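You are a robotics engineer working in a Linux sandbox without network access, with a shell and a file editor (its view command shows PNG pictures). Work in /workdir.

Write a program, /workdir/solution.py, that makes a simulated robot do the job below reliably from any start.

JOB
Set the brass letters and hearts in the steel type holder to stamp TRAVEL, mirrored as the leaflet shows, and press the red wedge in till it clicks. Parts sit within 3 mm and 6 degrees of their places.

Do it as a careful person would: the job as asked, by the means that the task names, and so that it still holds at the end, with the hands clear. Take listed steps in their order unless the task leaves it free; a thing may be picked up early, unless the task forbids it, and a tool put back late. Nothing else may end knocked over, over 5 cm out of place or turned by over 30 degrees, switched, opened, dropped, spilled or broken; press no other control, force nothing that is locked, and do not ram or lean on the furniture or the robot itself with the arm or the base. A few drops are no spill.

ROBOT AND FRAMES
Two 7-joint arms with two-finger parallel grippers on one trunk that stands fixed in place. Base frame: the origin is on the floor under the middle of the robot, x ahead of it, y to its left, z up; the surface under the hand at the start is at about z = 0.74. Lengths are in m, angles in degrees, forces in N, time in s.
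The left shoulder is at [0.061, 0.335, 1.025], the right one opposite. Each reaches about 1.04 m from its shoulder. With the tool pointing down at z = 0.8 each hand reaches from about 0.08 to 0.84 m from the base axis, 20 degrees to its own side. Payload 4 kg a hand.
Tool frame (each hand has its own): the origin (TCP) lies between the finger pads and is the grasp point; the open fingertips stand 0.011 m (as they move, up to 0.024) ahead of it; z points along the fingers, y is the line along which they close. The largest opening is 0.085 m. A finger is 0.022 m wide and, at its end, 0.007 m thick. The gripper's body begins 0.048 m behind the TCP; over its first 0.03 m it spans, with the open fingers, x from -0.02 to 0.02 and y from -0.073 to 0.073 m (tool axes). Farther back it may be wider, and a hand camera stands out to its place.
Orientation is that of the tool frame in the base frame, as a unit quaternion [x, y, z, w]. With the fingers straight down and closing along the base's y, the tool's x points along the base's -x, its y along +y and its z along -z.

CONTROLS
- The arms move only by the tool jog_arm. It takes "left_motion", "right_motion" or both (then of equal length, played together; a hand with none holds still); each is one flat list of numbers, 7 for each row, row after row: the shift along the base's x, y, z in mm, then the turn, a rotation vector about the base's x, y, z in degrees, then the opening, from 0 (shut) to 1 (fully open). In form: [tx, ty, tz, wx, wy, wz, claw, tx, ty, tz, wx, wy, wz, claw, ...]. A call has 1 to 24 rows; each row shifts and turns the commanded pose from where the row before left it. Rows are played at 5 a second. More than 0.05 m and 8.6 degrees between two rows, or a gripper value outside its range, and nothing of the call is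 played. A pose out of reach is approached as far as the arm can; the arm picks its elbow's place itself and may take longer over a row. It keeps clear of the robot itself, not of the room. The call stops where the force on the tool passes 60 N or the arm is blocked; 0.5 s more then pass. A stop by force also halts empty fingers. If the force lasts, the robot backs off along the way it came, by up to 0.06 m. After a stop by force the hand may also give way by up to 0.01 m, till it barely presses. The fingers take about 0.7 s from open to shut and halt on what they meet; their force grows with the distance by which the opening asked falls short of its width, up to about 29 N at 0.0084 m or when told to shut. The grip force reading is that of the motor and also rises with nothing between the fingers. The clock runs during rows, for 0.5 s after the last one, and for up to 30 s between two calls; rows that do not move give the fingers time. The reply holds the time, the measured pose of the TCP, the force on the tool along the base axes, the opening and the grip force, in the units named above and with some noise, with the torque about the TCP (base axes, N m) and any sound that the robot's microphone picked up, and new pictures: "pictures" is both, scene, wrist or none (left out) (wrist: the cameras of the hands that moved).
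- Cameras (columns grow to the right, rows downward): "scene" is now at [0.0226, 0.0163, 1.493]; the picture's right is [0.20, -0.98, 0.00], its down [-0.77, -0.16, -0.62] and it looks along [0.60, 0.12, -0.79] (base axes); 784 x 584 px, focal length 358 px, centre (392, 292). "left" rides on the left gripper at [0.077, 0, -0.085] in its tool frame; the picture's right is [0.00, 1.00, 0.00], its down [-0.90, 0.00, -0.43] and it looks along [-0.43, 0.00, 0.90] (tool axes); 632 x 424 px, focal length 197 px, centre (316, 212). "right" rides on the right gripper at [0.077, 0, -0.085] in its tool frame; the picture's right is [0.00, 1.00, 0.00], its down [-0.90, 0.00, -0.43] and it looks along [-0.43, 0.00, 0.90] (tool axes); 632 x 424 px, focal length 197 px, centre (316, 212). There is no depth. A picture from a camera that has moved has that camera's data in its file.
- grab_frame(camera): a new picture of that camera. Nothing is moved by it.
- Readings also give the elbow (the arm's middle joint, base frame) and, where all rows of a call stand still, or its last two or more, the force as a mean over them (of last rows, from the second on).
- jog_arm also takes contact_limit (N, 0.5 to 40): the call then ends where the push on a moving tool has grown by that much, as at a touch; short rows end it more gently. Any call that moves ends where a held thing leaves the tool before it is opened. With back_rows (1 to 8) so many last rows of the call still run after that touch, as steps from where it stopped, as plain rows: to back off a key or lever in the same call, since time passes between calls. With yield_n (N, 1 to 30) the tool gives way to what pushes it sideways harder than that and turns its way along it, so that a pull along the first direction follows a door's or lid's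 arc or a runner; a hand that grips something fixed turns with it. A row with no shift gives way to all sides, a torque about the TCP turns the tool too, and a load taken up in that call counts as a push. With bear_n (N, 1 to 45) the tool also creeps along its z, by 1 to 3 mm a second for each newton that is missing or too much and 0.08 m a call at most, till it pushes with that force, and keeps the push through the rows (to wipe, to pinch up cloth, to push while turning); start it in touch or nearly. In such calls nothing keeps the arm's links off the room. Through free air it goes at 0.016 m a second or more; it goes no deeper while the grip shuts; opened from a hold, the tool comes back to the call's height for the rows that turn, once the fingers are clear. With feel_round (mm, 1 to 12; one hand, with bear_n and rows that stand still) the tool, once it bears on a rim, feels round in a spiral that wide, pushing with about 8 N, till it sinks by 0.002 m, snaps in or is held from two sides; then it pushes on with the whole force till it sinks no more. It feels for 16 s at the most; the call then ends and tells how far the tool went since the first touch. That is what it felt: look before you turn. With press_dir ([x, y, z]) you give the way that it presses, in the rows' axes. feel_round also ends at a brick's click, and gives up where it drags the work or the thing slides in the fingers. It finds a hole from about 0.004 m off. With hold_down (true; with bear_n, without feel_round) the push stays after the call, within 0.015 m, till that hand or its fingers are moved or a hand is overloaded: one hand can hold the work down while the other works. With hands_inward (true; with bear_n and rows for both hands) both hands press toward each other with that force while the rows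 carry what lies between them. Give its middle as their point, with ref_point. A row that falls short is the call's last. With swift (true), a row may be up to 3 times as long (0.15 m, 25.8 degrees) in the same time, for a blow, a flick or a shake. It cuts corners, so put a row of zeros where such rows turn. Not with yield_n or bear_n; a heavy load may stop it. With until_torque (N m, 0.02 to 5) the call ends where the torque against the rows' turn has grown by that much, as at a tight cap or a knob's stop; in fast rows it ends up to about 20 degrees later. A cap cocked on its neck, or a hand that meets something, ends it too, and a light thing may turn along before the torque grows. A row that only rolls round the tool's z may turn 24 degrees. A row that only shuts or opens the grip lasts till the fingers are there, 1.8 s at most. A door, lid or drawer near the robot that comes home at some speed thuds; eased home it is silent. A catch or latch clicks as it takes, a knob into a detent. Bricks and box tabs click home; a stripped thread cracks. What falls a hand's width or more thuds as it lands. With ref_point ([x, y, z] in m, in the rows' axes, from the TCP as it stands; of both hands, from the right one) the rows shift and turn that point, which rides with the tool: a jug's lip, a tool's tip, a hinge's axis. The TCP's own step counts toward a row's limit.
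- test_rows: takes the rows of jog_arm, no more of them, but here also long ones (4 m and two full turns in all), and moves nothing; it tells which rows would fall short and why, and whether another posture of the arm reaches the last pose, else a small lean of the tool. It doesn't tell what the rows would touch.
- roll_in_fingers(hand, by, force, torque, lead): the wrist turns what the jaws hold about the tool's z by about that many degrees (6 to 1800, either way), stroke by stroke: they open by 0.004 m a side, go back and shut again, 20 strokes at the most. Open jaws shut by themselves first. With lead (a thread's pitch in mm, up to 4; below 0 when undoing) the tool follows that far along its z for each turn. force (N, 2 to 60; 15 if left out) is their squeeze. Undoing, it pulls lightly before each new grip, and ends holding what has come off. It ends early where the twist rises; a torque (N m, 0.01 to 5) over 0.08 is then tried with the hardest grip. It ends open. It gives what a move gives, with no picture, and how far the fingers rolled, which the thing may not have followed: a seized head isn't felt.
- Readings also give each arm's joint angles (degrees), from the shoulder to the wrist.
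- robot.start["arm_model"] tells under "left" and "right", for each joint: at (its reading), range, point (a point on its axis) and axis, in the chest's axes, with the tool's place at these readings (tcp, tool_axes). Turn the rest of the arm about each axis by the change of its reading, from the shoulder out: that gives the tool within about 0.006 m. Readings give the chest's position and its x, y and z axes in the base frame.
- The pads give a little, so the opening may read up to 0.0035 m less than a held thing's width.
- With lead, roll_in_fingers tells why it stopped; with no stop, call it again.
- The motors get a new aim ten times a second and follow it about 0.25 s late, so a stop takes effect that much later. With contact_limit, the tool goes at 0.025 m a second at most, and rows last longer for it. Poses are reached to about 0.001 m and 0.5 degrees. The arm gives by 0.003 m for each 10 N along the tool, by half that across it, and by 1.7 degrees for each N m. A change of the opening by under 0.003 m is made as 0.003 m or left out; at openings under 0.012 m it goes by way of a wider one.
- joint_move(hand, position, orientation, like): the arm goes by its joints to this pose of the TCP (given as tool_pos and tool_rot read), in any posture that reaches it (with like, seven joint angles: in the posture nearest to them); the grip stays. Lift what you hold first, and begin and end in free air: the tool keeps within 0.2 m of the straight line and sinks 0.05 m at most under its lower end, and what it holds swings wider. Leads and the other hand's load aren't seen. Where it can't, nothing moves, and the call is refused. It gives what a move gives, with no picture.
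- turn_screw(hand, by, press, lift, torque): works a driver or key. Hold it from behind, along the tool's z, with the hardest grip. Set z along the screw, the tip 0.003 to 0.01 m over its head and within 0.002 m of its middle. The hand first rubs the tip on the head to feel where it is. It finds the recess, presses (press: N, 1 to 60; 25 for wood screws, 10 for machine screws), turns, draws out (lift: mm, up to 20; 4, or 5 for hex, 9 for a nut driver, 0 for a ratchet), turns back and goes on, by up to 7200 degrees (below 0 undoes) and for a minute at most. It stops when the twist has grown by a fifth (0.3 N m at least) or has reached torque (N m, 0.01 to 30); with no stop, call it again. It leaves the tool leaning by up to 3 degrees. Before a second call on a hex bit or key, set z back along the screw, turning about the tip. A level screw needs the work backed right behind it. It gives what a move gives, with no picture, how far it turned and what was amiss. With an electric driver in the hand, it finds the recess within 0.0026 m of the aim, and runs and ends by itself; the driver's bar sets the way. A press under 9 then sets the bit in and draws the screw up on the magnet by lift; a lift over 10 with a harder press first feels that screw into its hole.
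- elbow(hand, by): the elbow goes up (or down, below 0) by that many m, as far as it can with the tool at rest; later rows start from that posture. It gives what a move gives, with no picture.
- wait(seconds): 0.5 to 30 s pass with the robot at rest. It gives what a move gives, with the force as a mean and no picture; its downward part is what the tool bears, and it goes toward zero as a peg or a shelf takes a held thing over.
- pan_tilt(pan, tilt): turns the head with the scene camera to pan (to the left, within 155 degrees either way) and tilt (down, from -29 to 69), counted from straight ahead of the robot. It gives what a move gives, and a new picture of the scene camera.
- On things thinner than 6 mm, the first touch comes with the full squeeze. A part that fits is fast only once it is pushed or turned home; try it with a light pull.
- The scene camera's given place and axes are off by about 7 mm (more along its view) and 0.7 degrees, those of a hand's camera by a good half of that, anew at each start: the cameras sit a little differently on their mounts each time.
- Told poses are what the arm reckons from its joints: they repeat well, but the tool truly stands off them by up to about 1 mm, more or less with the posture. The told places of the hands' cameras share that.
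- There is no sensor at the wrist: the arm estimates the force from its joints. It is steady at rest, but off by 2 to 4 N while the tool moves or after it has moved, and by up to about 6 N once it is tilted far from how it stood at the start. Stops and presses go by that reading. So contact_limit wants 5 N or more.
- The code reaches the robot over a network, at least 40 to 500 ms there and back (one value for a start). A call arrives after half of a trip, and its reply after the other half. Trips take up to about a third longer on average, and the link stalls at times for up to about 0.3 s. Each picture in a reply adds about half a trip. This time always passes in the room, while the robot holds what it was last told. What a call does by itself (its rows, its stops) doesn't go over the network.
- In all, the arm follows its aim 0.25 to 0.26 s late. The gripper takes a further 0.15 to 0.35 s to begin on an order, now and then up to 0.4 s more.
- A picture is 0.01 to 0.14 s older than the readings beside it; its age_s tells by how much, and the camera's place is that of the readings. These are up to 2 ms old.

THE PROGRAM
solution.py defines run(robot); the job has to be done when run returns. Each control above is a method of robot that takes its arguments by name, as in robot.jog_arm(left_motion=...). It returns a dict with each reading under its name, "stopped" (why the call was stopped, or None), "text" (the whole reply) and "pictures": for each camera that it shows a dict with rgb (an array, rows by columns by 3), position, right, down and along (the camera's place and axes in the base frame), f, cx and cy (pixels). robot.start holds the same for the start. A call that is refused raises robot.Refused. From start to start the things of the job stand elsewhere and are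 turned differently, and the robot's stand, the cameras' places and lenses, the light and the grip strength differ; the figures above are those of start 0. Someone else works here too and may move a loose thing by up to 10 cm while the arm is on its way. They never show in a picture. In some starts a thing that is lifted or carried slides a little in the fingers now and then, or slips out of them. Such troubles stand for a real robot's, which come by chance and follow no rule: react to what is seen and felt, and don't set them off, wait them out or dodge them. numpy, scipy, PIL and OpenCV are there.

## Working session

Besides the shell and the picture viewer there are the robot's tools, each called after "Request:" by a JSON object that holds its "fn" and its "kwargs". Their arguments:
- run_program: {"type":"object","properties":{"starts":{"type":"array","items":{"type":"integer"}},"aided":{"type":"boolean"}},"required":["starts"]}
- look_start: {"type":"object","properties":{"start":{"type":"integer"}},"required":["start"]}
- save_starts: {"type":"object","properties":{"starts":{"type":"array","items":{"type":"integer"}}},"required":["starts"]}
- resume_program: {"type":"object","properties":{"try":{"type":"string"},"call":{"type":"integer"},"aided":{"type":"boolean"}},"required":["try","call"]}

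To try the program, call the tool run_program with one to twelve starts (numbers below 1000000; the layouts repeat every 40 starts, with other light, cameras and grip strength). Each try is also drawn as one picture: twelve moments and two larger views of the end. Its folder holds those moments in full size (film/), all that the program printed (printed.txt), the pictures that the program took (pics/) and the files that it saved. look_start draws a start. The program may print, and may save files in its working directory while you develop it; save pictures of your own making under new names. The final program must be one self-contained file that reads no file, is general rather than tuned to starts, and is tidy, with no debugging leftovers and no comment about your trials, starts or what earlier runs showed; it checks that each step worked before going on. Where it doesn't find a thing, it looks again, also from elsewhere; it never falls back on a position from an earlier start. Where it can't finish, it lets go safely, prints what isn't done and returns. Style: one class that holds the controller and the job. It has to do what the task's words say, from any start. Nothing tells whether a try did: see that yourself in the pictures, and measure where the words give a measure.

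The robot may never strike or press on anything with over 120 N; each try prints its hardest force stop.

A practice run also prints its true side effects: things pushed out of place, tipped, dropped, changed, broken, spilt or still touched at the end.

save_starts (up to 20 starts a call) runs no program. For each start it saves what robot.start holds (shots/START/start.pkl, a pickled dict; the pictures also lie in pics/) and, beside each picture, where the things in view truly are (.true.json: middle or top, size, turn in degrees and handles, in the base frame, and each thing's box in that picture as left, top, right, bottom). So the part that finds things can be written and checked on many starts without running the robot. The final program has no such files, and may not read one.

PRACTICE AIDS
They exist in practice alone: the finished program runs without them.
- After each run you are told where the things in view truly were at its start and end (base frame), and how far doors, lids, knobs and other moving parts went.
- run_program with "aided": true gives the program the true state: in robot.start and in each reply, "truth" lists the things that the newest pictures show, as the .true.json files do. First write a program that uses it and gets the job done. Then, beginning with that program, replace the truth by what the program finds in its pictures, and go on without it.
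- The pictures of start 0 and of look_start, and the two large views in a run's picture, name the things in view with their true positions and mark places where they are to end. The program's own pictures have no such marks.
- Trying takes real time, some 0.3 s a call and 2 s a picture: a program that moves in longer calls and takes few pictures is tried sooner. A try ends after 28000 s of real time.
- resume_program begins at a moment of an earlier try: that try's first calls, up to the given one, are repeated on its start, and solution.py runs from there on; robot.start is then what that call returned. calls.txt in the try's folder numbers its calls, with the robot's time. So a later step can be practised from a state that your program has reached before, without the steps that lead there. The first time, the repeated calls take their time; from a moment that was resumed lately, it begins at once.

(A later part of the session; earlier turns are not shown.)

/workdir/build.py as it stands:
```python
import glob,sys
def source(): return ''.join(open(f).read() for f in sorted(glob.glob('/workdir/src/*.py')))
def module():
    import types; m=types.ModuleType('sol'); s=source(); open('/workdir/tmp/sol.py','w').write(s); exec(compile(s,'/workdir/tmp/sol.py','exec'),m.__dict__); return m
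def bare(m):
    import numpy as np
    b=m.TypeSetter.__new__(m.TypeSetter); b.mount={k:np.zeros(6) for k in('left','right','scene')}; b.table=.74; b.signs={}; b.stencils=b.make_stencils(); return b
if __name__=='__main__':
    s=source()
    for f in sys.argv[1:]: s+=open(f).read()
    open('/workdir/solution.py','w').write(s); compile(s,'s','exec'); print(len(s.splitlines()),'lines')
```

```bash
cd /workdir; sed -n 1,330p src/50_plan.py
```

```text
    # ---------------------------------------------------------------- room for the hand

    def box_of(self, part):
        """A part as a box: (centre, axes, size)."""
        if part.axes is None:
            return part.centre, np.eye(3), np.array([28, 28, 24]) * MM
        return part.centre, part.axes, part.size

    def holder_boxes(self):
        if self.holder is None:
            return []
        origin, axes = self.holder
        handle = np.array([-HOLDER_SIZE[0] - HANDLE_SIZE[0], 0, HANDLE_SIZE[2]]) / 2
        return [(origin + UP * HOLDER_SIZE[2] / 2, axes, HOLDER_SIZE), (origin + axes @ handle, axes, HANDLE_SIZE)]

    def boxes(self, but=None, only_known=False):
        parts = self.known() if only_known else self.parts
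        return [self.box_of(part) for part in parts if part is not but] + self.holder_boxes()

    @staticmethod
    def beyond(points, box):
        """How far points lie outside a box; below 0 inside it."""
        centre, axes, size = box
        excess = np.abs((points - centre) @ axes) - size / 2
        return np.linalg.norm(np.maximum(excess, 0), axis=-1) + np.minimum(excess.max(-1), 0)

    def over_holder(self, point, margin=5 * MM):
        return any(self.beyond(self.over(point, HOLDER_SIZE[2] / 2), box) < margin for box in self.holder_boxes())

    def crowding(self, pose, gap, boxes):
        """A cost for how near the hand comes to the table and the boxes."""
        spheres = np.array(FINGER + PALM) * MM
        spheres[:len(FINGER), 1] += gap / 2
        spheres = np.vstack([spheres, spheres * (1, -1, 1, 1)])
        points, radii = pose[0] + spheres[:, :3] @ pose[1].T, spheres[:, 3]
        room = [(points[:, 2] - radii).min() - self.table] + [(self.beyond(points, box) - radii).min() for box in boxes]
        return np.sum((np.maximum(3 * MM - np.array(room), 0) / (1.3 * MM)) ** 2)

    def burden(self, hand, pose):
        """A cost for how awkward a pose is, and how far it takes the hand into what may be tall things."""
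        strain = self.strain(hand, pose)
        return strain + 12 * np.log1p(self.intrusion(pose) / (30 * MM)) if np.isfinite(strain) else strain

    def intrusion(self, pose):
        """How deep the hand dips into the room that tall things may fill, summed over its spheres."""
        spheres = np.array(PALM + [(0, 16, 12, 14)]) * MM
        spheres = np.unique(np.vstack([spheres, spheres * (1, -1, 1, 1)]), axis=0)
        around = np.array([(1, 0, -0.5), (-1, 0, -0.5), (0, 1, -0.5), (0, -1, -0.5)])[:, None] * spheres[:, 3:]
        points = pose[0] + spheres[:, :3] @ pose[1].T + around
        depth = self.height_at(points) - np.maximum(points[..., 2] - self.table, 60 * MM)
        return np.maximum(depth, 0).max(0).sum()

    # ---------------------------------------------------------------- getting about

    def park(self, hand):
        """Takes a hand up and out to its own side."""
        if hand not in self.parked:
            side = np.sign(self.arms[hand].shoulder[1])
            position, axes = self.aim[hand]
            back = np.clip(position, (0.0, -0.3, self.table + 0.2), (0.45, 0.3, np.inf))
            self.follow(hand, [self.raised(self.aim[hand], CRUISE), (back, self.tool_axes(self.yaw_and_lean(axes)[0])),
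                               (self.over((0.33, 0.52 * side), 0.26), self.tool_axes(70 * side))])
            self.lift_elbow(hand)
            if self.twisted(hand) and self.pose(hand)[0][2] > self.table + 0.15:
                self.untwist(hand)
            self.parked.add(hand)

    def untwist(self, hand):
        """Gives an arm its plain posture, if it finds a way there."""
        with contextlib.suppress(self.robot.Refused):
            self.state = self.robot.joint_move(
                hand=hand, position=self.state[f"{hand}_tool_pos"], orientation=self.state[f"{hand}_tool_rot"],
                like=[*ELBOW_UP, float(self.wrap(self.wrist_roll(hand, self.pose(hand))))])
            self.aim[hand] = self.pose(hand)

    def twisted(self, hand):
        """Whether the shoulder has swung so far round that it may run into its stop."""
        swing, lift = self.state[f"{hand}_joint angles"][:2]
        return abs(swing) > 130 or lift < -30

    def route(self, hand, waypoints):
        poses, start, roll = [], self.aim[hand], self.wrist_roll(hand, self.aim[hand])
        for goal in waypoints:
            if np.linalg.norm(goal[0] - start[0]) > 0.2 * MM or self.angle_between(goal[1], start[1]) > 0.2:
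                poses += self.turning_line(hand, start, goal, roll, 30 * MM if self.held else 45 * MM)
                roll = self.wrap(self.wrist_roll(hand, goal))
            start = goal
        return poses

    def follow(self, hand, waypoints, **options):
        """Goes through the waypoints. It tries again where turning the wrist back or lifting an elbow may help."""
        for _ in range(3):
            if self.play(hand, self.route(hand, waypoints), **options):
                return True
            roll = self.state[f"{hand}_joint angles"][6]
            if self.state["stopped"] or abs(roll) < 170 and not any([self.lift_elbow(other) for other in HANDS]):
                break
            position, axes = self.raised(self.aim[hand], CRUISE)
            self.move(hand, (position, axes))
            if abs(roll) >= 170:
                self.move(hand, (position, self.turn(UP, 100 * np.sign(roll) * self.arms[hand].sense) @ axes))
            waypoints = waypoints[-2:]
        return False

    def travel(self, hand, goal, **options):
        """Takes a hand to a pose over the tops of the parts, round or over what may be tall."""
        for other in HANDS:
            if other != hand or self.twisted(hand):
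                self.park(other)
        self.parked.discard(hand)
        routes = []
        for height, cost in ((CRUISE, 0), (0.17, 30 * MM)):
            first, last = self.raised(self.aim[hand], height), self.raised(goal, height)
            open_ground = np.array([np.clip(min(first[0][0], last[0][0]) - 0.08, 0.4, 0.55),
                                    np.clip(last[0][1], -0.15, 0.15), self.table + max(height, 0.11)])
            routes += [([first, last, goal], cost),
                       ([first, (open_ground, first[1]), (open_ground, last[1]), last, goal], cost + 10 * MM)]
        costs = [cost + max(map(self.intrusion, self.route(hand, route)), default=0) for route, cost in routes]
        arrived = self.follow(hand, routes[np.argmin(costs)][0], rest=2, **options)
        if not arrived and not self.dropped():
            self.unreached.append((hand, goal))
        return arrived

    def settle(self, hand, pose):
        """Takes out what is left of the error after a move."""
        for _ in range(3):
            miss = pose[0] - self.pose(hand)[0]
            if np.linalg.norm(miss[:2]) < 0.3 * MM:
                return
            self.play(hand, [(self.aim[hand][0] + miss, pose[1])], rest=1)

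    # ---------------------------------------------------------------- looking

    def viewpoint(self, hand, points, eyes, near, turning=True):
        """The easiest pose, like the pose near, with the camera at one of the eyes and all the points in view."""
        outward = self.unit((np.mean(points, 0) - self.arms[hand].shoulder) * (1, 1, 0))
        attitudes = [near[1]]
        if turning:
            attitudes += [self.tool_axes(yaw, lean * np.cross(outward, UP))
                          for yaw in range(0, 360, 15) for lean in (0, 10, 20, 32)]
        best, least = None, np.inf
        for axes in attitudes:
            for eye, cost in eyes:
                position = eye - axes @ CAMERA_MOUNT
                local = (points - eye) @ axes @ CAMERA_AXES
                slopes = local[:, :2] / np.maximum(local[:, 2:], 1e-3)
                cost += self.angle_between(axes, near[1]) / 60 + self.apart(position, near[0]) / 0.15
                cost += 8 * (1 + axes[2, 2])
                low = position[2] + FINGER_REACH * axes[2, 2] < self.table + 48 * MM
                if cost < least and not low and np.all((slopes > (-1.4, -0.93)) & (slopes < (1.4, 0.04))):
                    depth = self.intrusion((position, axes))
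                    cost += self.strain(hand, (position, axes)) + depth / (4 * MM)
                    if cost < least and depth < 20 * MM:
                        best, least = (position, axes), cost
        return best

    def look(self, hand, points, eyes, near=None, turning=True):
        """A picture of the points from one of the eyes, or None. What it shows of the parts is noted."""
        for _ in range(3):
            pose = self.viewpoint(hand, points, eyes, near or self.aim[hand], turning)
            if pose is None or self.dropped():
                break
            if self.travel(hand, pose, gap=None if self.held else 40 * MM):
                self.lift_elbow(hand)
                return self.snapshot(hand)
        return None

    def snapshot(self, camera):
        return self.develop(camera, self.robot.grab_frame(camera=camera)["pictures"][camera])

    def eyes_over(self, hand, point, heights=(0.165, 0.19, 0.22)):
        """Places for the camera above a point, each with a cost. After each setback they lie somewhere else."""
        point = point + 0.02 * min(self.setbacks, 3) * self.turn(UP, 137 * self.setbacks)[:, 0]
        inward = self.unit((self.arms[hand].shoulder - point) * (1, 1, 0))
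        return [(self.over(point, height) + back * self.turn(UP, aside) @ inward,
                 back / 0.05 + abs(aside) / 50 + (height - heights[0]) / 0.03)
                for back, aside in [(0, 0), *itertools.product((0.04, 0.08, 0.13), (0, 60, -60))] for height in heights]

    def look_at(self, hand, point, eyes=None, near=None):
        view = self.look(hand, point + CORNERS * 36 * MM, eyes or self.eyes_over(hand, point), near)
        if view:
            self.note_parts(view)
        return view

    def hand_for(self, point):
        """The hand to look at a point with: the one that is out already, unless the other is much better placed."""
        spans = {hand: self.apart(point, self.arms[hand].shoulder) for hand in HANDS}
        return min(HANDS, key=lambda hand: spans[hand] + 0.12 * (hand in self.parked or spans[hand] > 0.72))

    def shows(self, view, part):
        """Whether a picture has the colour of a part at its place."""
        patch = self.lattice((part.centre, np.eye(3)), (7 * MM, 7 * MM), MM)
        return self.flatten(view, self.colour_of(view, part.kind), patch).mean() > 0.2

    def plain(self, view, point):
        """Whether a hand's picture would show a part at this point well."""
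        return self.readable(view, point) and self.in_sight(view, point + CORNERS * 26 * MM).all()

    def same_place(self, old, new):
        if old.axes is None:
            return self.apart(old.centre, new.centre) < 22 * MM
        return np.linalg.norm(old.centre - new.centre) < 13 * MM

    def note(self, parts):
        """Puts newly seen parts on the list, in place of what was there."""
        self.parts = parts + [old for old in self.parts if not any(self.same_place(old, new) for new in parts)]
        self.map_heights()

    def note_parts(self, view):
        """Brings the list of parts and leads up to date with a hand's picture."""
        places = [part.centre for part in self.parts if part.kind != "wedge" and not self.over_holder(part.centre)]
        view.read = [part for part in self.read_types(view, places)
                     if self.on_table(part.centre) and not self.over_holder(part.centre)]
        self.note(view.read)
        self.parts = [part for part in self.parts if part.placed or not self.plain(view, part.centre)
                      or part.axes is not None and self.shows(view, part)]
        for lead in self.spot_parts(view):
            if self.plain(view, lead.centre):
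                self.parts = [old for old in self.parts
                              if old.axes is not None or self.apart(old.centre, lead.centre) > 15 * MM] + [lead]
        self.unsearched = [spot for spot in self.unsearched if not self.plain(view, spot)]

    def survey(self):
        """With the arms out of the way, notes the leads that the scene picture gives."""
        for hand in HANDS:
            self.park(hand)
        self.scene = self.snapshot("scene")
        self.mark_bare(self.scene)
        return self.read_scene()

    def read_scene(self):
        leads = self.spot_parts(self.scene)
        self.parts += [lead for lead in leads if not self.over_holder(lead.centre, 12 * MM)
                       and all(self.apart(lead.centre, part.centre) > 22 * MM for part in self.parts)]
        self.bound_heights()
        return leads + [part for part in self.parts if part.axes is not None]

    def feel_table(self, hand):
        """Finds the table's height with the shut fingertips."""
        spot = self.free_spots(self.holder[0])[0]
        above = (spot + UP * (SHUT_REACH + 14 * MM), self.tool_axes(self.yaw_and_lean(self.aim[hand][1])[0]))
        if self.travel(hand, above, gap=0.0):
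            self.shift(hand, -28 * MM * UP, step=2 * MM, contact_limit=6)
            if self.state["stopped"] and abs(self.pose(hand)[0][2] - SHUT_REACH - self.table) > 1.5 * MM:
                self.table = self.pose(hand)[0][2] - SHUT_REACH
            self.shift(hand, 30 * MM * UP)

    def calibrate(self, hand):
        """Finds how a hand's camera sits on its mount, from views of the same types with the wrist turned round."""
        easy = np.array([0.5, 0.3 * self.arms[hand].shoulder[1], 0.0])
        loose = [part.centre for part in self.parts if part.kind != "wedge" and not self.over_holder(part.centre)]
        views, trusted = [], self.known()
        for target in sorted(loose, key=lambda point: self.apart(point, easy))[:5]:
            yaw = self.yaw_and_lean(self.aim[hand][1])[0]
            sense = self.arms[hand].sense * (1 if self.state[f"{hand}_joint angles"][6] > 0 else -1)
            for turn, aside, height in ((0, 0, 0.165), (90, 0.07, 0.165), (180, 0, 0.23), (180, -0.07, 0.165),
                                        (270, 0, 0.165)):
                near = (target, self.tool_axes(yaw + sense * turn))
                view = self.look_at(hand, target, self.eyes_over(hand, target + aside * near[1][:, 1], (height,)), near)
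                if view and view.read:
                    views.append(view)
                    target = min((part.centre for part in view.read), key=lambda point: self.apart(point, target))
                elif turn == 0:
                    break
            if len(views) >= 4 and self.solve_mount(hand, views):
                self.calibrated.add(hand)
                self.parts = [part for part in self.parts if part.axes is None or any(part is old for old in trusted)]
                for view in views:
                    self.place_camera(view, self.mount[hand])
                    self.note_parts(view)
                return
        raise RuntimeError(f"the {hand} camera could not be checked")

    def solve_mount(self, hand, views):
        """Sets the mount that makes the views agree on the places of the types. Tells whether there is one."""
        marks, tracks = [], []
        for view in views:
            self.place_camera(view, self.mount[hand])
            for part in view.read:
                face = part.centre + UP * TYPE_HEIGHT / 2
                same = [index for index, (kind, place) in enumerate(marks)
                        if kind == part.kind and self.apart(place, face) < 28 * MM]
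                marks += [] if same else [(part.kind, face)]
                tracks.append((view, self.project(view, face), same[0] if same else len(marks) - 1))

        def misfit(unknowns):
            errors = []
            for view, pixel, index in tracks:
                self.place_camera(view, unknowns[:6])
                errors += [*(self.cast(view, pixel, marks[index][1][2]) - marks[index][1])[:2] / MM
                           - unknowns[6 + 2 * index:8 + 2 * index]]
            return np.concatenate([errors, unknowns[:6] * (0.03, 0.03, 0.03, 0.4, 0.4, 0.4)])

        fit = least_squares(misfit, np.zeros(6 + 2 * len(marks)), loss="soft_l1", f_scale=0.4)
        sound = len(tracks) - len(marks) >= 5 and np.percentile(np.abs(fit.fun[:-6]), 85) < 0.6
        if sound:
            self.mount[hand] = fit.x[:6]
        return sound

    def ready(self, hand):
        """The hand, once its camera has been checked."""
        if not self.calibrated:
            self.feel_table(hand)
        if hand not in self.calibrated:
            self.calibrate(hand)
        return hand

    # ---------------------------------------------------------------- finding the holder and the parts

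    def move_holder(self, pose):
        """Notes a new pose of the holder, which takes along what is in it."""
        for part in self.known():
            if self.over_holder(part.centre, 0):
                part.centre, part.axes = self.compose(pose, self.relative(self.holder, (part.centre, part.axes)))
        self.holder = pose
        self.map_heights()

    def view_holder(self, hand, guess, reach, heights=(0.165, 0.21, 0.25)):
        """Looks at the whole holder and notes its pose. Gives the picture, or None if the holder isn't there."""
        for _ in range(3):
            points = guess[0] + UP * HOLDER_SIZE[2] + (CORNERS * (HOLDER_SIZE + 2 * reach) * (1, 1, 0)) @ guess[1].T
            eyes = [(eye + along * guess[1][:, 0], cost) for along in (-0.02, 0, 0.02)
                    for eye, cost in self.eyes_over(hand, guess[0], heights)]
            view = self.look(hand, points, eyes)
            pose, clarity = self.fit_holder(view, guess, (0.1, reach)) if view else (None, 0)
            if clarity < HOLDER_CLARITY:
                break
            if np.all(np.abs(self.relative(guess, pose)[0]) < reach - MM):
                self.move_holder(pose)
```

```bash
cd /workdir; sed -n 331,650p src/50_plan.py
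```

```text
                return view
            guess = pose
        return None

    def find_holder(self):
        """Finds the holder in the scene picture, and then from close by."""
        first = self.holder is None
        for attempt in range(4):
            if attempt:
                self.turn_head(attempt)
            leads = self.survey()
            for guess in self.spot_holders(leads):
                if first:
                    self.holder = guess
                    self.bound_heights()
                view = self.view_holder(self.ready(self.hand_for(guess[0])), guess, 30 * MM)
                if view and first:
                    self.align_scene(leads)
                if view:
                    return view
        raise RuntimeError("the holder was not found")

    def align_scene(self, leads):
        """Shifts the scene camera so that its leads meet the types seen from close by, and reads its picture anew."""
        self.parts = self.known()
        offsets = [part.centre - lead.centre for part in self.parts for lead in leads
                   if lead.axes is None and self.apart(part.centre, lead.centre) < 30 * MM]
        self.mount["scene"][:3] = np.median(offsets + [np.zeros(3)], 0) @ self.scene.axes / MM
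        self.place_camera(self.scene, self.mount["scene"])
        self.read_scene()

    def turn_head(self, attempt):
        pan, tilt = self.robot.start["head pan, tilt"]
        self.state = self.robot.pan_tilt(pan=pan + 12 * (-1) ** attempt * (attempt % 3), tilt=min(tilt + 4, 65))

    def in_line(self):
        """The known parts in the channel, from the handle on, each with its pose in the holder."""
        placed = [(part, *self.relative(self.holder, (part.centre, part.axes))) for part in self.known()]
        inside = [entry for entry in placed if np.all(np.abs(entry[1][:2]) < CHANNEL_MOUTH / 2)]
        return sorted(inside, key=lambda entry: entry[1][0])

    def strays(self, but):
        """The known parts in the channel, but one, that don't belong where they are."""
        return [part for part, _, _ in self.in_line() if not part.placed and part is not but]

    def place_of(self, index):
        """The pose in the holder of the part with this number, the wedge being the last."""
        sizes = [self.size_of(kind) for kind in (LINE + ("wedge",))[:index + 1]]
        along = sum(size[0] for size in sizes) - sizes[-1][0] / 2 - CHANNEL_LENGTH / 2
        return np.array([along, 0.0, CHANNEL_FLOOR + sizes[-1][2] / 2]), np.eye(3)

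    def read_channel(self, view):
        """Reads the types in the channel and counts those that stand right, from the handle on."""
        plane = (self.holder[0] + UP * (CHANNEL_FLOOR + TYPE_HEIGHT), self.holder[1])
        self.parts = [part for part in self.parts if part.axes is None
                      or not (self.over_holder(part.centre, 0) and self.plain(view, part.centre))]
        self.note(self.read_plane(view, plane, (CHANNEL_LENGTH / 2, 4 * MM)))
        self.note_parts(view)
        self.count = 0
        for index, (part, centre, axes) in enumerate(self.in_line()):
            part.placed = (index == self.count < len(LINE) and part.kind == LINE[index] and not part.askew
                           and self.angle_between(axes, np.eye(3)) < 12 and abs(centre[1]) < 3.5 * MM)
            self.count += part.placed

    def read_line(self, hand):
        """Looks at the holder and reads the line; once more from higher up if something in it stays unread."""
        for heights in ((0.165, 0.21, 0.25), (0.2, 0.24)):
            view = self.view_holder(hand, self.holder, 10 * MM, heights) or self.find_holder()
            self.read_channel(view)
            if not any(part.kind is None and self.over_holder(part.centre) for part in self.parts):
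                break
        return view

    def examine(self, lead, kind):
        """Looks at a lead from above and, unless that settles it, from four sides to see how it lies."""
        self.examined.append((kind == "wedge", lead.centre))
        hand, centre = self.ready(self.hand_for(lead.centre)), lead.centre
        on_holder = self.over_holder(centre, 0)
        fallen = kind in self.last_seen and self.apart(centre, self.last_seen[kind]) < 0.3
        views = [self.read_line(hand) if on_holder else self.look_at(hand, centre)]
        square = self.heading(self.holder[1][:, 0])
        if views[0] is None:
            return
        if not on_holder and (outline := self.outline(views[0], kind, centre)):
            box = self.fit_lying([outline], kind, centre)
            centre, square = box.centre, self.heading(box.axes[:, np.abs(box.axes[2]).argmin()])
            if box.match < (-4 if fallen else -2.2):
                return
        elif not fallen:
            return
        for turn in (45, 135, 225, 315, 0, 90, 180, 270):
            settled = any(self.apart(part.centre, centre) < 8 * MM for part in self.loose())
            if settled or kind != self.wanted() or turn == 45 and not self.leads_near(centre, 30 * MM):
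                return
            eyes = [(self.over(centre, height) + span * self.turn(UP, square + turn)[:, 0], cost)
                    for span, height, cost in ((0.13, 0.16, 0), (0.1, 0.16, 1), (0.12, 0.2, 2), (0.07, 0.17, 4))]
            if len(views) < 5:
                views += filter(None, [self.look_at(hand, centre, eyes)])
        outlines = [] if on_holder else list(filter(None, (self.outline(view, kind, centre) for view in views)))
        part = self.fit_part(outlines, kind, centre)
        if fallen and (part is None or self.over_holder(part.centre)):
            part = self.carve(views, kind, centre)
        if part and (kind == "wedge" or part.askew or fallen and part.axes[2, 2] < 0.5):
            self.note([part])

    def leads_near(self, point, distance):
        return [part for part in self.parts if part.axes is None and self.apart(part.centre, point) < distance]

    def known(self):
        return [part for part in self.parts if part.axes is not None]

    def best_lead(self, kind, expected, attempt):
        """The lead of a kind's colour that is nearest to where it is expected, and that this attempt hasn't tried."""
        red = kind == "wedge"
        tried = [point for was_red, point in self.examined if was_red == red]
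        leads = [lead for lead in self.leads_near(self.holder[0], 0.45 + 0.05 * attempt)
                 if (lead.kind == "wedge") == red
                 and sum(self.apart(lead.centre, point) < 18 * MM for point in tried) <= attempt]
        return min(leads, default=None,
                   key=lambda lead: self.apart(lead.centre, expected) + self.height_at(lead.centre[None])[0])

    def loose(self):
        """The known parts that don't yet stand in their places."""
        return [part for part in self.known() if not part.placed]

    def wanted(self):
        return (LINE + ("wedge",))[self.count]

    def find(self, kind):
        """A loose part of this kind, after a search for all of them that the line needs; None if it needs none now."""
        for attempt in range(4):
            if attempt:
                self.setbacks += 1
                self.turn_head(attempt)
                self.survey()
            expected = self.over(self.last_seen.get(kind, self.holder[0]), TYPE_HEIGHT / 2)
            radius = 0.1 * attempt + 0.13 * (kind in self.last_seen)
            spots = self.lattice((expected, np.eye(3)), (radius, radius), 0.04).reshape(-1, 3)
            self.unsearched = [spot for spot in spots[self.height_at(spots) < 60 * MM]
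                               if self.apart(spot, expected) < radius and self.on_table(spot)]
            for _ in range(30):
                if kind != self.wanted():
                    return None
                loose = [part for part in self.loose() if part.kind == kind]
                if loose and (attempt > 1 or len(loose) >= LINE[self.count:].count(kind)):
                    return min(loose, key=lambda part: (not self.over_holder(part.centre),
                                                        self.apart(part.centre, self.holder[0])))
                lead = self.best_lead(kind, expected, attempt)
                self.unsearched.sort(key=lambda spot: self.apart(spot, expected))
                if lead and (not self.unsearched or self.apart(lead.centre, expected) < radius + 0.1):
                    self.examine(lead, kind)
                elif self.unsearched:
                    spot = self.unsearched.pop(0)
                    self.look_at(self.ready(self.hand_for(spot)), spot)
                else:
                    break
        raise RuntimeError(f"the {kind} was not found")

    def confirm(self, part, plan):
        """The part as the hand that is to take it sees it just before, or None if it isn't as it was."""
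        self.ready(plan.hand)
        self.last_seen[part.kind] = part.centre
        view = self.look_at(plan.hand, part.centre, near=plan.pose)
        if view is None:
            return None
        self.parts = [other for other in self.parts if not self.same_place(other, part)]
        seen = []
        if part.askew:
            seen = [part] if self.shows(view, part) else []
        elif part.match > 0:
            face = (part.centre + part.axes[:, 2] * TYPE_HEIGHT / 2, part.axes)
            seen = [again for again in self.read_plane(view, face, (10 * MM, 10 * MM)) if again.kind == part.kind]
        elif outline := self.outline(view, part.kind, part.centre):
            again = self.fit_outline([outline], part.kind, (part.centre, part.axes))
            shift = self.apart(again.centre, part.centre)
            if again.match > -1.2 and shift < 4 * MM:
                seen = [again]
            elif shift < 7 * MM and part.axes[2, 2] < 0.98:
                seen = [part]
        if not seen:
            return self.note_parts(view)
        self.note(seen[:1])
        return seen[0]

    # ---------------------------------------------------------------- planning a move

    def free_spots(self, near, but=None):
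        """Places on the table with room all round that both hands reach well, the best first."""
        points = self.lattice((np.array([0.5, 0.0, self.table]), np.eye(3)), (0.12, 0.24), 0.02).reshape(-1, 3)
        room = np.minimum(np.min([self.beyond(points, box) for box in self.boxes(but)], 0), 0.08)
        edge = self.height_at(points, ndimage.maximum_filter(self.heights, 11))
        brink = np.array([not self.on_table(point - (0.13, 0, 0)) for point in points])
        cost = (((0.08 - room) / 0.02) ** 2 + edge / 0.05 + 3 * brink + np.abs(points[:, 1]) / 0.1
                + np.abs(points[:, 0] - 0.48) / 0.1 + np.linalg.norm((points - near)[:, :2], axis=1) / 0.3)
        spots = []
        for point in points[np.argsort(cost)]:
            if len(spots) < 3 and all(self.apart(point, other) > 0.06 for other in spots):
                spots.append(point)
        return spots

    def grip_on(self, part, hand, closing, tilt, tip, boxes):
        """A grip with the fingertips' middle at tip, leaned about the line along which the fingers close."""
        axes = self.turn(closing, tilt) @ np.array([np.cross(closing, -UP), closing, -UP]).T
        pose = (tip - FINGER_REACH * axes[:, 2], axes)
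        width = np.abs(closing @ part.axes) @ part.size
        grip = SimpleNamespace(part=part, hand=hand, pose=pose, width=width, cost=self.burden(hand, pose), goal=None,
                               seat=self.seat_of(part, pose), opening=width + 13 * MM, detour=False)
        if np.isfinite(grip.cost):
            cost, grip.opening = min((self.crowding(pose, width + play * MM, boxes) + extra, width + play * MM)
                                     for play, extra in ((13, 0), (9, 0.5), (6, 2)))
            grip.cost += cost + 0.5 * self.crowding(pose, width - 6 * MM, boxes) + 0.5 * (hand in self.parked)
        return grip

    def seat_of(self, part, pose):
        """The pose that a part has in the hand once the fingers have shut on it and squared it."""
        centre, axes = self.relative(pose, (part.centre, part.axes))
        across = axes[:, np.abs(axes[1]).argmax()]
        return centre * (1, 0, 1), Rotation.from_rotvec(np.cross(across, (0, np.sign(across[1]), 0))).as_matrix() @ axes

    def tool_for(self, seat, pose):
        """The tool's pose that brings a part with this seat in the hand to a pose."""
        axes = pose[1] @ seat[1].T
        return pose[0] - axes @ seat[0], axes

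    def plan(self, part, hands=HANDS):
        """The best next move for a part: into the holder, or else to a free spot, nearer to upright if it can be."""
        boxes = [box for box in self.boxes(part) if self.apart(box[0], part.centre) < 0.35]
        height = np.abs(part.axes[2]) @ part.size
        level = [self.unit(axis * (1, 1, 0)) for axis in part.axes.T if abs(axis[2]) < 0.8]
        closings = [sign * axis for axis in level for sign in (1, -1)]
        plans = []
        if part.axes[2, 2] > 0.98 and not part.askew and part.kind == self.wanted() and not self.strays(part):
            plans = self.insertions(part, hands, closings, height, boxes)
        elif part.axes[2, 2] < 0.98:
            plans = self.tippings(part, hands, closings, height, boxes)
        best, detour = self.cheapest(plans), DETOUR * (1 + self.detours)
        if best is None or best.cost > detour:
            removal = self.cheapest(self.removals(part, hands, closings, height, boxes))
            if removal and (best is None or removal.cost + detour < best.cost):
                best, removal.detour = removal, not part.askew
        return best

    @staticmethod
    def cheapest(plans):
        return min((plan for plan in plans if plan.cost < 80), key=lambda plan: plan.cost, default=None)

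    def insertions(self, part, hands, closings, height, boxes):
        grips = []
        place = self.compose(self.holder, self.place_of(self.count))
        forward = self.unit(part.axes[:, 0] * (1, 1, 0))
        for hand, closing, tilt in itertools.product(hands, closings, (0, 6, -6, 12, -12, 18, -18)):
            if abs(closing @ part.axes[:, 1]) > 0.9:
                # The fingers stay above the rim, and flush with the side that meets the line.
                backward_lean = max(0.0, self.turn(closing, tilt)[:, 2] @ -forward)
                offset = FINGER_HALF_WIDTH - part.size[0] / 2 + MM + 8 * MM * backward_lean
                rise = HOLDER_SIZE[2] - CHANNEL_FLOOR + 1.5 * MM + FINGER_HALF_WIDTH * abs(np.sin(np.radians(tilt)))
                tip = part.centre + offset * forward + (rise - height / 2) * UP
                grips.append(self.grip_on(part, hand, closing, tilt, tip, boxes))
                pose = self.tool_for(grips[-1].seat, place)
                grips[-1].cost += self.burden(hand, pose) + abs(tilt) / 8
        return grips

    @staticmethod
    def resting(part, spot, axes):
        """The pose of a part that rests on a spot of the table with these axes."""
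        return spot + UP * (np.abs(axes[2]) @ part.size / 2 + 4 * MM * part.askew), axes

    def with_goal(self, grips, goals):
        """Gives each of the best grips its best goal: a free spot, with one of the attitudes goals(grip)."""
        grips = sorted((grip for grip in grips if np.isfinite(grip.cost)), key=lambda grip: grip.cost)[:8]
        if grips:
            spots, boxes = self.free_spots(grips[0].part.centre, grips[0].part), self.boxes(grips[0].part)
        for grip in grips:
            least = np.inf
            for rank, spot in enumerate(spots):
                for axes in goals(grip):
                    goal = self.resting(grip.part, spot, axes)
                    pose = self.tool_for(grip.seat, goal)
                    cost = rank / 2 + self.burden(grip.hand, pose) + self.angle_between(pose[1], grip.pose[1]) / 180
                    if cost < least and (cost := cost + self.crowding(pose, grip.opening, boxes)) < least:
                        least, grip.goal = cost, goal
            grip.cost += least
        return grips

    def tippings(self, part, hands, closings, height, boxes):
        grips = []
        for hand, closing, tilt in itertools.product(hands, closings, (55, -55, 35, -35)):
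            roll = self.turn(closing, -90 * np.sign(tilt))
            if (roll @ part.axes)[2, 2] > part.axes[2, 2] + 0.5:
                rise = max(2.5 * MM + FINGER_HALF_WIDTH * abs(np.sin(np.radians(tilt))) - height / 2, 0)
                tip = part.centre + rise * UP + 1.5 * MM * roll[2]
                grips.append(self.grip_on(part, hand, closing, tilt, tip, boxes))
                grips[-1].rolled = roll @ grips[-1].pose[1] @ grips[-1].seat[1]
        return self.with_goal(grips, lambda grip: [self.turn(UP, yaw) @ grip.rolled for yaw in range(0, 360, 20)])

    def removals(self, part, hands, closings, height, boxes):
        grips = []
        if part.askew:  # its box may reach well above it, so the fingers go to the foot
            depths = [(height + 0.5 * MM, 0), (height - 2 * MM, 6), (height - 5 * MM, 14)]
        else:
            depths = [(11.5 * MM, 0), (7 * MM, 2), (4.5 * MM, 5)]
        for hand, square, skew, tilt, offset, (depth, cost) in itertools.product(
                hands, closings, (0, 24, -24), (0, 12, -12, 25, -25, 38, -38, 52, -52), (0, 5, -5, 9, -9), depths):
            closing = self.turn(UP, skew) @ square
            rise = height / 2 - depth + 0.7 * FINGER_HALF_WIDTH * abs(np.sin(np.radians(tilt)))
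            grips.append(self.grip_on(part, hand, closing, tilt,
                                      part.centre + offset * MM * np.cross(closing, UP) + rise * UP, boxes))
            grips[-1].cost += cost + abs(skew) / 3 + (tilt / 16) ** 2 + (offset / 6) ** 2
            grips[-1].cost += part.askew * grips[-1].width / (4 * MM)
        if abs(part.axes[2, 2]) > 0.9:
            turn = self.heading(self.holder[1][:, 1]) - self.heading(part.axes[:, 1])
        else:
            turn = 90 - self.heading(part.axes[:, 2])
        return self.with_goal(grips, lambda grip: [self.turn(UP, turn + half) @ grip.pose[1] @ grip.seat[1]
                                                   for half in (0, 180)])
```

```bash
cd /workdir; cp -r src tmp/src_039; python build.py; awk 'length>120' solution.py; python -m pyflakes solution.py 2>&1 | head; grep -n "truth\|open(" solution.py; df -h /workdir | tail -1; du -sh runs
```

```text
1594 lines
python3.13: No module named pyflakes
/dev/vda        252G   14G   68G  17% /
12G	runs
```

Request:
{"fn": "run_program", "kwargs": {"starts": [302,303,304,305,306,307]}}

```text
start 302: the program ran to its end; ended at 595 s after 332 calls; force stops 0; side effects: none; picture: runs/040_start302/film.png
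truly, at the start (base frame, m): brass heart middle [0.535, -0.11, 0.752], turned -132.0 degrees; letter l type middle [0.676, -0.08, 0.752], turned 123.0 degrees; letter e type middle [0.739, -0.063, 0.752], turned 16.0 degrees; letter v type middle [0.773, 0.15, 0.752], turned -86.0 degrees; letter a type middle [0.726, -0.165, 0.752], turned 125.0 degrees; letter r type middle [0.457, 0.123, 0.752], turned -109.0 degrees; letter t type middle [0.752, -0.294, 0.752], turned 94.0 degrees; brass heart middle [0.761, -0.244, 0.752], turned 44.0 degrees; locking wedge middle [0.512, 0.071, 0.748], turned 47.0 degrees; corner post middle [0.6, -0.43, 0.798], turned -90.0 degrees; corner post middle [0.6, -0.49, 0.798], turned -90.0 degrees; corner post middle [0.66, -0.43, 0.798], turned -90.0 degrees; letter k type middle [0.605, -0.19, 0.752], turned -88.0 degrees; corner post middle [0.66, -0.49, 0.798], turned -90.0 degrees; post holder middle [0.63, -0.46, 0.75], turned -90.0 degrees; steel type holder middle [0.61, 0.018, 0.749], turned -90.0 degrees
truly, at the end (base frame, m): brass heart middle [0.61, 0.051, 0.76], turned -90.0 degrees; letter l type middle [0.61, 0.035, 0.76], turned -90.0 degrees; letter e type middle [0.61, 0.018, 0.76], turned -90.0 degrees; letter v type middle [0.61, 0.0, 0.76], turned -90.0 degrees; letter a type middle [0.61, -0.021, 0.76], turned -90.0 degrees; letter r type middle [0.61, -0.04, 0.76], turned -90.0 degrees; letter t type middle [0.61, -0.057, 0.76], turned -91.0 degrees; brass heart middle [0.61, -0.073, 0.76], turned -90.0 degrees; locking wedge middle [0.61, -0.091, 0.759], turned -89.0 degrees; brass candle cup middle [0.405, 0.518, 0.752], turned 180.0 degrees; brass candle cup middle [0.405, 0.59, 0.752], turned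 180.0 degrees; brass candle cup middle [0.405, 0.446, 0.752], turned 180.0 degrees; brass candle cup middle [0.465, 0.554, 0.752], turned 180.0 degrees; brass candle cup middle [0.465, 0.482, 0.752], turned 180.0 degrees; five figure middle [0.57, 0.518, 0.776], turned -90.0 degrees; flower figure middle [0.57, 0.586, 0.773], turned -90.0 degrees
TRAVEL is set, and the wedge has clicked.

start 303: the program ran to its end; ended at 624 s after 346 calls; force stops 0; side effects: none; picture: runs/040_start303/film.png
truly, at the start (base frame, m): brass heart middle [0.618, -0.08, 0.752], turned -54.0 degrees; letter l type middle [0.593, 0.167, 0.752], turned -162.0 degrees; letter e type middle [0.613, -0.197, 0.752], turned 138.0 degrees; letter v type middle [0.7, -0.039, 0.752], turned 139.0 degrees; letter a type middle [0.577, -0.321, 0.752], turned 106.0 degrees; letter r type middle [0.366, 0.039, 0.752], turned -68.0 degrees; letter t type middle [0.439, -0.141, 0.752], turned 53.0 degrees; brass heart middle [0.553, -0.399, 0.752], turned 56.0 degrees; locking wedge middle [0.5, -0.079, 0.748], turned 176.0 degrees; letter k type middle [0.555, -0.24, 0.752], turned -88.0 degrees; corner post middle [0.55, -0.48, 0.798], turned -90.0 degrees; corner post middle [0.61, -0.48, 0.798], turned -90.0 degrees; corner post middle [0.55, -0.54, 0.798], turned -90.0 degrees; letter f type middle [0.655, -0.17, 0.752], turned -93.0 degrees; steel type holder middle [0.56, -0.032, 0.749], turned -90.0 degrees; corner post middle [0.61, -0.54, 0.798], turned -90.0 degrees
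truly, at the end (base frame, m): brass heart middle [0.56, 0.001, 0.76], turned -90.0 degrees; letter l type middle [0.56, -0.015, 0.76], turned -90.0 degrees; letter e type middle [0.56, -0.032, 0.76], turned -90.0 degrees; letter v type middle [0.56, -0.05, 0.76], turned -90.0 degrees; letter a type middle [0.56, -0.07, 0.76], turned -90.0 degrees; letter r type middle [0.56, -0.09, 0.76], turned -90.0 degrees; letter t type middle [0.56, -0.107, 0.76], turned -90.0 degrees; brass heart middle [0.56, -0.123, 0.76], turned -90.0 degrees; locking wedge middle [0.56, -0.14, 0.759], turned -90.0 degrees; brass candle cup middle [0.355, 0.54, 0.752], turned 180.0 degrees; brass candle cup middle [0.355, 0.468, 0.752], turned 180.0 degrees; brass candle cup middle [0.415, 0.504, 0.752], turned 180.0 degrees; brass candle cup middle [0.415, 0.432, 0.752], turned 180.0 degrees; brass candle cup middle [0.355, 0.396, 0.752], turned 180.0 degrees; flower figure middle [0.52, 0.536, 0.773], turned -90.0 degrees; five figure middle [0.52, 0.468, 0.776], turned -90.0 degrees
TRAVEL is set, and the wedge has clicked.

start 304: the program ran to its end; ended at 778 s after 415 calls; force stops 0; side effects: none; picture: runs/040_start304/film.png
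truly, at the start (base frame, m): brass heart middle [0.632, 0.288, 0.752], turned -83.0 degrees; letter l type middle [0.498, 0.094, 0.752], turned 136.0 degrees; letter e type middle [0.536, -0.254, 0.752], turned 49.0 degrees; letter v type middle [0.656, 0.16, 0.752], turned -62.0 degrees; letter a type middle [0.679, 0.015, 0.752], turned 147.0 degrees; letter r type middle [0.759, 0.044, 0.752], turned 64.0 degrees; letter t type middle [0.621, -0.105, 0.752], turned -111.0 degrees; brass heart middle [0.615, -0.036, 0.752], turned 171.0 degrees; locking wedge middle [0.428, -0.032, 0.748], turned -34.0 degrees; letter y type middle [0.667, 0.23, 0.752], turned -86.0 degrees; steel type holder middle [0.56, 0.068, 0.749], turned -90.0 degrees; letter p type middle [0.667, 0.11, 0.752], turned -88.0 degrees; letter k type middle [0.555, -0.14, 0.752], turned -88.0 degrees; heart figure middle [0.52, 0.5, 0.769], turned -90.0 degrees; corner post middle [0.55, -0.38, 0.798], turned -90.0 degrees; birthday candle middle [0.625, 0.49, 0.785], turned 180.0 degrees
truly, at the end (base frame, m): brass heart middle [0.56, -0.023, 0.76], turned -90.0 degrees; letter l type middle [0.56, 0.085, 0.76], turned -90.0 degrees; letter e type middle [0.56, 0.069, 0.76], turned -90.0 degrees; letter v type middle [0.56, 0.05, 0.76], turned -90.0 degrees; letter a type middle [0.56, 0.03, 0.76], turned -90.0 degrees; letter r type middle [0.56, 0.011, 0.76], turned -90.0 degrees; letter t type middle [0.56, -0.007, 0.76], turned -90.0 degrees; brass heart middle [0.56, 0.101, 0.76], turned -90.0 degrees; locking wedge middle [0.56, -0.04, 0.759], turned 90.0 degrees; brass candle cup middle [0.355, 0.496, 0.752], turned -180.0 degrees; brass candle cup middle [0.355, 0.568,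 0.752], turned -180.0 degrees; brass candle cup middle [0.415, 0.532, 0.752], turned -180.0 degrees; brass candle cup middle [0.415, 0.604, 0.752], turned -180.0 degrees; brass candle cup middle [0.355, 0.64, 0.752], turned -180.0 degrees; five figure middle [0.52, 0.568, 0.776], turned -90.0 degrees; heart figure middle [0.52, 0.5, 0.769], turned -90.0 degrees
TRAVEL is set, and the wedge has clicked.

start 305: the program ran to its end; ended at 803 s after 404 calls; force stops 0; side effects: none; picture: runs/040_start305/film.png
truly, at the start (base frame, m): brass heart middle [0.651, 0.271, 0.752], turned 32.0 degrees; letter l type middle [0.532, -0.143, 0.752], turned 175.0 degrees; letter e type middle [0.708, -0.383, 0.752], turned -19.0 degrees; letter v type middle [0.749, 0.235, 0.752], turned -9.0 degrees; letter a type middle [0.662, -0.296, 0.752], turned -70.0 degrees; letter r type middle [0.545, 0.144, 0.752], turned 145.0 degrees; letter t type middle [0.535, -0.194, 0.752], turned 111.0 degrees; brass heart middle [0.737, -0.106, 0.752], turned -110.0 degrees; locking wedge middle [0.676, 0.086, 0.748], turned -178.0 degrees; letter k type middle [0.605, -0.24, 0.752], turned -88.0 degrees; corner post middle [0.6, -0.48, 0.798], turned -90.0 degrees; corner post middle [0.66, -0.48, 0.798], turned -90.0 degrees; corner post middle [0.6, -0.54, 0.798], turned -90.0 degrees; letter f type middle [0.705, -0.17, 0.752], turned -93.0 degrees; steel type holder middle [0.61, -0.032, 0.749], turned -90.0 degrees; post holder middle [0.63, -0.51, 0.75], turned -90.0 degrees
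truly, at the end (base frame, m): brass heart middle [0.61, -0.123, 0.76], turned -90.0 degrees; letter l type middle [0.61, -0.015, 0.76], turned -90.0 degrees; letter e type middle [0.611, -0.032, 0.76], turned -90.0 degrees; letter v type middle [0.611, -0.05, 0.76], turned -90.0 degrees; letter a type middle [0.61, -0.07, 0.76], turned -90.0 degrees; letter r type middle [0.61, -0.09, 0.76], turned -90.0 degrees; letter t type middle [0.61, -0.107, 0.76], turned -90.0 degrees; brass heart middle [0.61, 0.001, 0.76], turned -90.0 degrees; locking wedge middle [0.61, -0.14, 0.759], turned 90.0 degrees; brass candle cup middle [0.405, 0.54, 0.752], turned 180.0 degrees; brass candle cup middle [0.405, 0.468, 0.752], turned 180.0 degrees; brass candle cup middle [0.465, 0.504, 0.752], turned 180.0 degrees; brass candle cup middle [0.405, 0.396, 0.752], turned 180.0 degrees; brass candle cup middle [0.465, 0.432, 0.752], turned 180.0 degrees; flower figure middle [0.57, 0.536, 0.773], turned -90.0 degrees; five figure middle [0.57, 0.468, 0.776], turned -90.0 degrees
TRAVEL is set, and the wedge has clicked.

start 306: the program ran to its end; ended at 744 s after 411 calls; force stops 0; side effects: none; picture: runs/040_start306/film.png
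truly, at the start (base frame, m): brass heart middle [0.759, -0.037, 0.752], turned 176.0 degrees; letter l type middle [0.787, 0.281, 0.752], turned -147.0 degrees; letter e type middle [0.743, -0.227, 0.752], turned -166.0 degrees; letter v type middle [0.497, 0.067, 0.752], turned -70.0 degrees; letter a type middle [0.726, -0.13, 0.752], turned -81.0 degrees; letter r type middle [0.563, 0.312, 0.752], turned 129.0 degrees; letter t type middle [0.705, 0.184, 0.752], turned 119.0 degrees; brass heart middle [0.748, 0.023, 0.752], turned 75.0 degrees; locking wedge middle [0.668, 0.036, 0.748], turned 26.0 degrees; corner post middle [0.6, -0.38, 0.798], turned -90.0 degrees; letter k type middle [0.605, -0.14, 0.752], turned -88.0 degrees; corner post middle [0.66, -0.38, 0.798], turned -90.0 degrees; corner post middle [0.6, -0.44, 0.798], turned -90.0 degrees; steel type holder middle [0.61, 0.068, 0.749], turned -90.0 degrees; letter y type middle [0.717, 0.23, 0.752], turned -86.0 degrees; corner post middle [0.66, -0.44, 0.798], turned -90.0 degrees
truly, at the end (base frame, m): brass heart middle [0.61, -0.022, 0.76], turned -90.0 degrees; letter l type middle [0.61, 0.086, 0.76], turned -90.0 degrees; letter e type middle [0.61, 0.069, 0.76], turned -90.0 degrees; letter v type middle [0.61, 0.05, 0.76], turned -90.0 degrees; letter a type middle [0.61, 0.03, 0.76], turned -90.0 degrees; letter r type middle [0.61, 0.011, 0.76], turned -90.0 degrees; letter t type middle [0.61, -0.006, 0.76], turned -90.0 degrees; brass heart middle [0.61, 0.102, 0.76], turned -90.0 degrees; locking wedge middle [0.61, -0.04, 0.759], turned -89.0 degrees; brass candle cup middle [0.405, 0.496, 0.752], turned -180.0 degrees; brass candle cup middle [0.405, 0.568, 0.752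], turned -180.0 degrees; brass candle cup middle [0.465, 0.532, 0.752], turned -180.0 degrees; brass candle cup middle [0.405, 0.64, 0.752], turned -180.0 degrees; brass candle cup middle [0.465, 0.604, 0.752], turned -180.0 degrees; heart figure middle [0.57, 0.5, 0.769], turned -90.0 degrees; five figure middle [0.57, 0.568, 0.776], turned -90.0 degrees
TRAVEL is set, and the wedge has clicked.

start 307: the program ran to its end; ended at 690 s after 347 calls; force stops 0; side effects: none; picture: runs/040_start307/film.png
truly, at the start (base frame, m): brass heart middle [0.574, 0.39, 0.752], turned -160.0 degrees; letter l type middle [0.751, 0.456, 0.752], turned 117.0 degrees; letter e type middle [0.645, 0.09, 0.752], turned 170.0 degrees; letter v type middle [0.718, 0.14, 0.752], turned -24.0 degrees; letter a type middle [0.465, 0.214, 0.752], turned 103.0 degrees; letter r type middle [0.652, 0.287, 0.752], turned -126.0 degrees; letter t type middle [0.51, -0.175, 0.752], turned 174.0 degrees; brass heart middle [0.499, -0.104, 0.752], turned -26.0 degrees; locking wedge middle [0.475, 0.108, 0.748], turned -175.0 degrees; letter k type middle [0.555, -0.04, 0.752], turned -88.0 degrees; corner post middle [0.55, -0.28, 0.798], turned -90.0 degrees; heart figure middle [0.52, 0.6, 0.769], turned -90.0 degrees; corner post middle [0.61, -0.28, 0.798], turned -90.0 degrees; birthday candle middle [0.625, 0.59, 0.785], turned 180.0 degrees; letter f type middle [0.655, 0.03, 0.752], turned -93.0 degrees; corner post middle [0.55, -0.34, 0.798], turned -90.0 degrees
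truly, at the end (base frame, m): brass heart middle [0.56, 0.077, 0.76], turned -90.0 degrees; letter l type middle [0.56, 0.185, 0.76], turned -90.0 degrees; letter e type middle [0.56, 0.168, 0.76], turned -90.0 degrees; letter v type middle [0.56, 0.15, 0.76], turned -90.0 degrees; letter a type middle [0.56, 0.129, 0.76], turned -90.0 degrees; letter r type middle [0.56, 0.11, 0.76], turned -90.0 degrees; letter t type middle [0.56, 0.093, 0.76], turned -90.0 degrees; brass heart middle [0.56, 0.201, 0.76], turned -90.0 degrees; locking wedge middle [0.56, 0.059, 0.759], turned 91.0 degrees; brass candle cup middle [0.355, 0.596, 0.752], turned 180.0 degrees; brass candle cup middle [0.415, 0.632, 0.752], turned 180.0 degrees; brass candle cup middle [0.355, 0.668, 0.752], turned 180.0 degrees; heart figure middle [0.52, 0.6, 0.769], turned -90.0 degrees; brass candle cup middle [0.415, 0.704, 0.752], turned 180.0 degrees; five figure middle [0.52, 0.668, 0.776], turned -90.0 degrees; brass candle cup middle [0.355, 0.74, 0.752], turned 180.0 degrees
TRAVEL is set, and the wedge has clicked.
```

View /workdir/runs/040_start305/film.png

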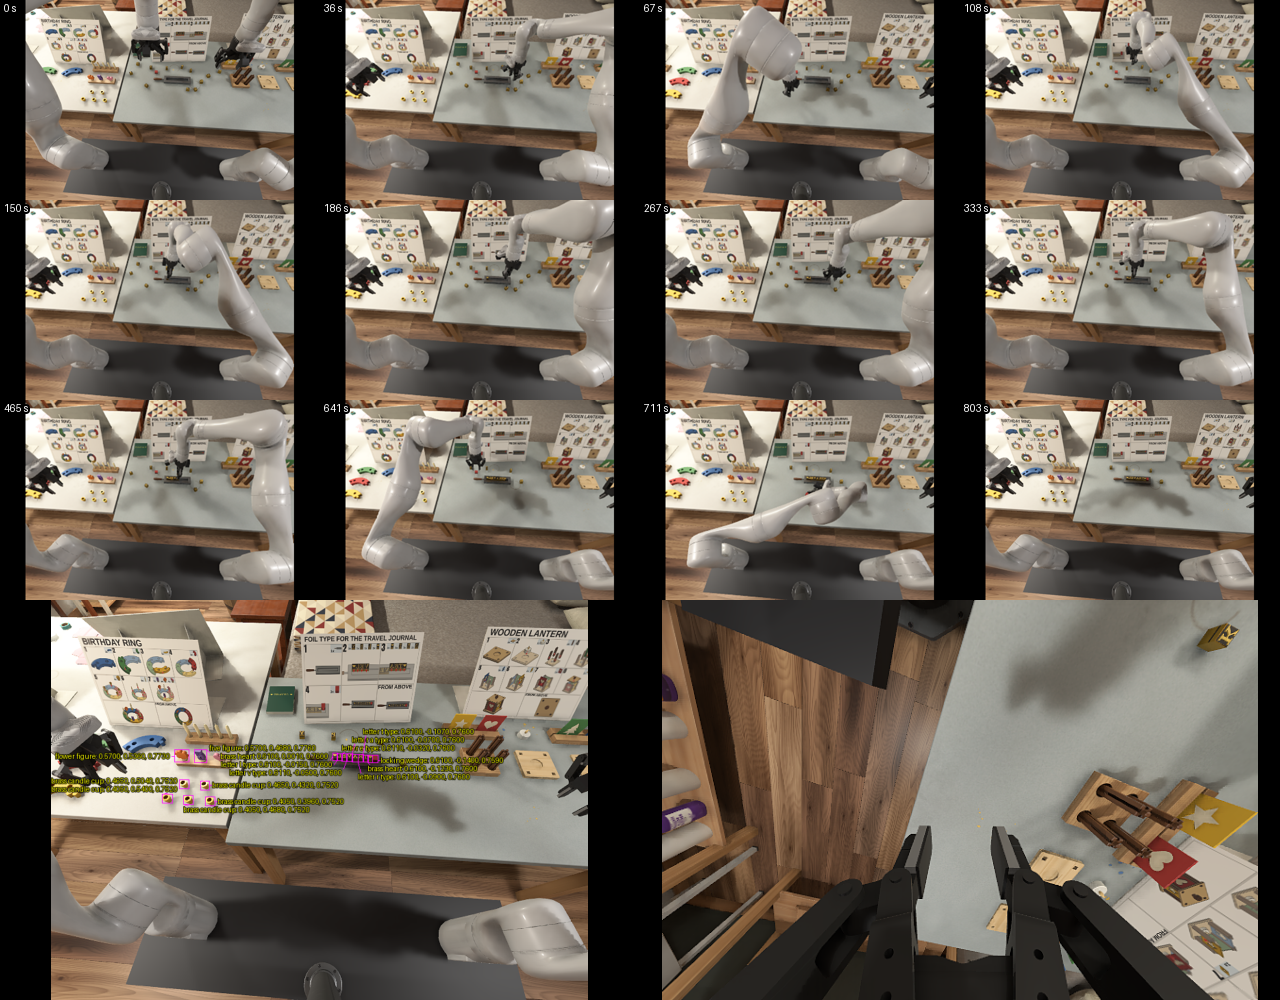

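```bash
cd /workdir; ls runs/040_start305 runs/040_start305/pics | tail -12; cat > endm.py <<'E'
import sys,glob,json,cv2,numpy as np
tiles=[]
for d in sorted(glob.glob(f'runs/{sys.argv[1]}_start*')):
    f=sorted(p for p in glob.glob(d+'/pics/*.png') if 'scene' not in p)[-1]
    im=cv2.imread(f)[:260]
    cv2.putText(im,d[5:],(5,250),0,.6,(0,255,255),2); tiles.append(im)
while len(tiles)%2: tiles.append(tiles[0]*0)
cv2.imwrite('tmp/endm.png',np.vstack([np.hstack(tiles[i:i+2]) for i in range(0,len(tiles),2)]))
E
python endm.py 040
```

```text
418_left.json
418_left.png
420_left.json
420_left.png
424_right.json
424_right.png
436_right.json
436_right.png
442_right.json
442_right.png
453_right.json
453_right.png
```

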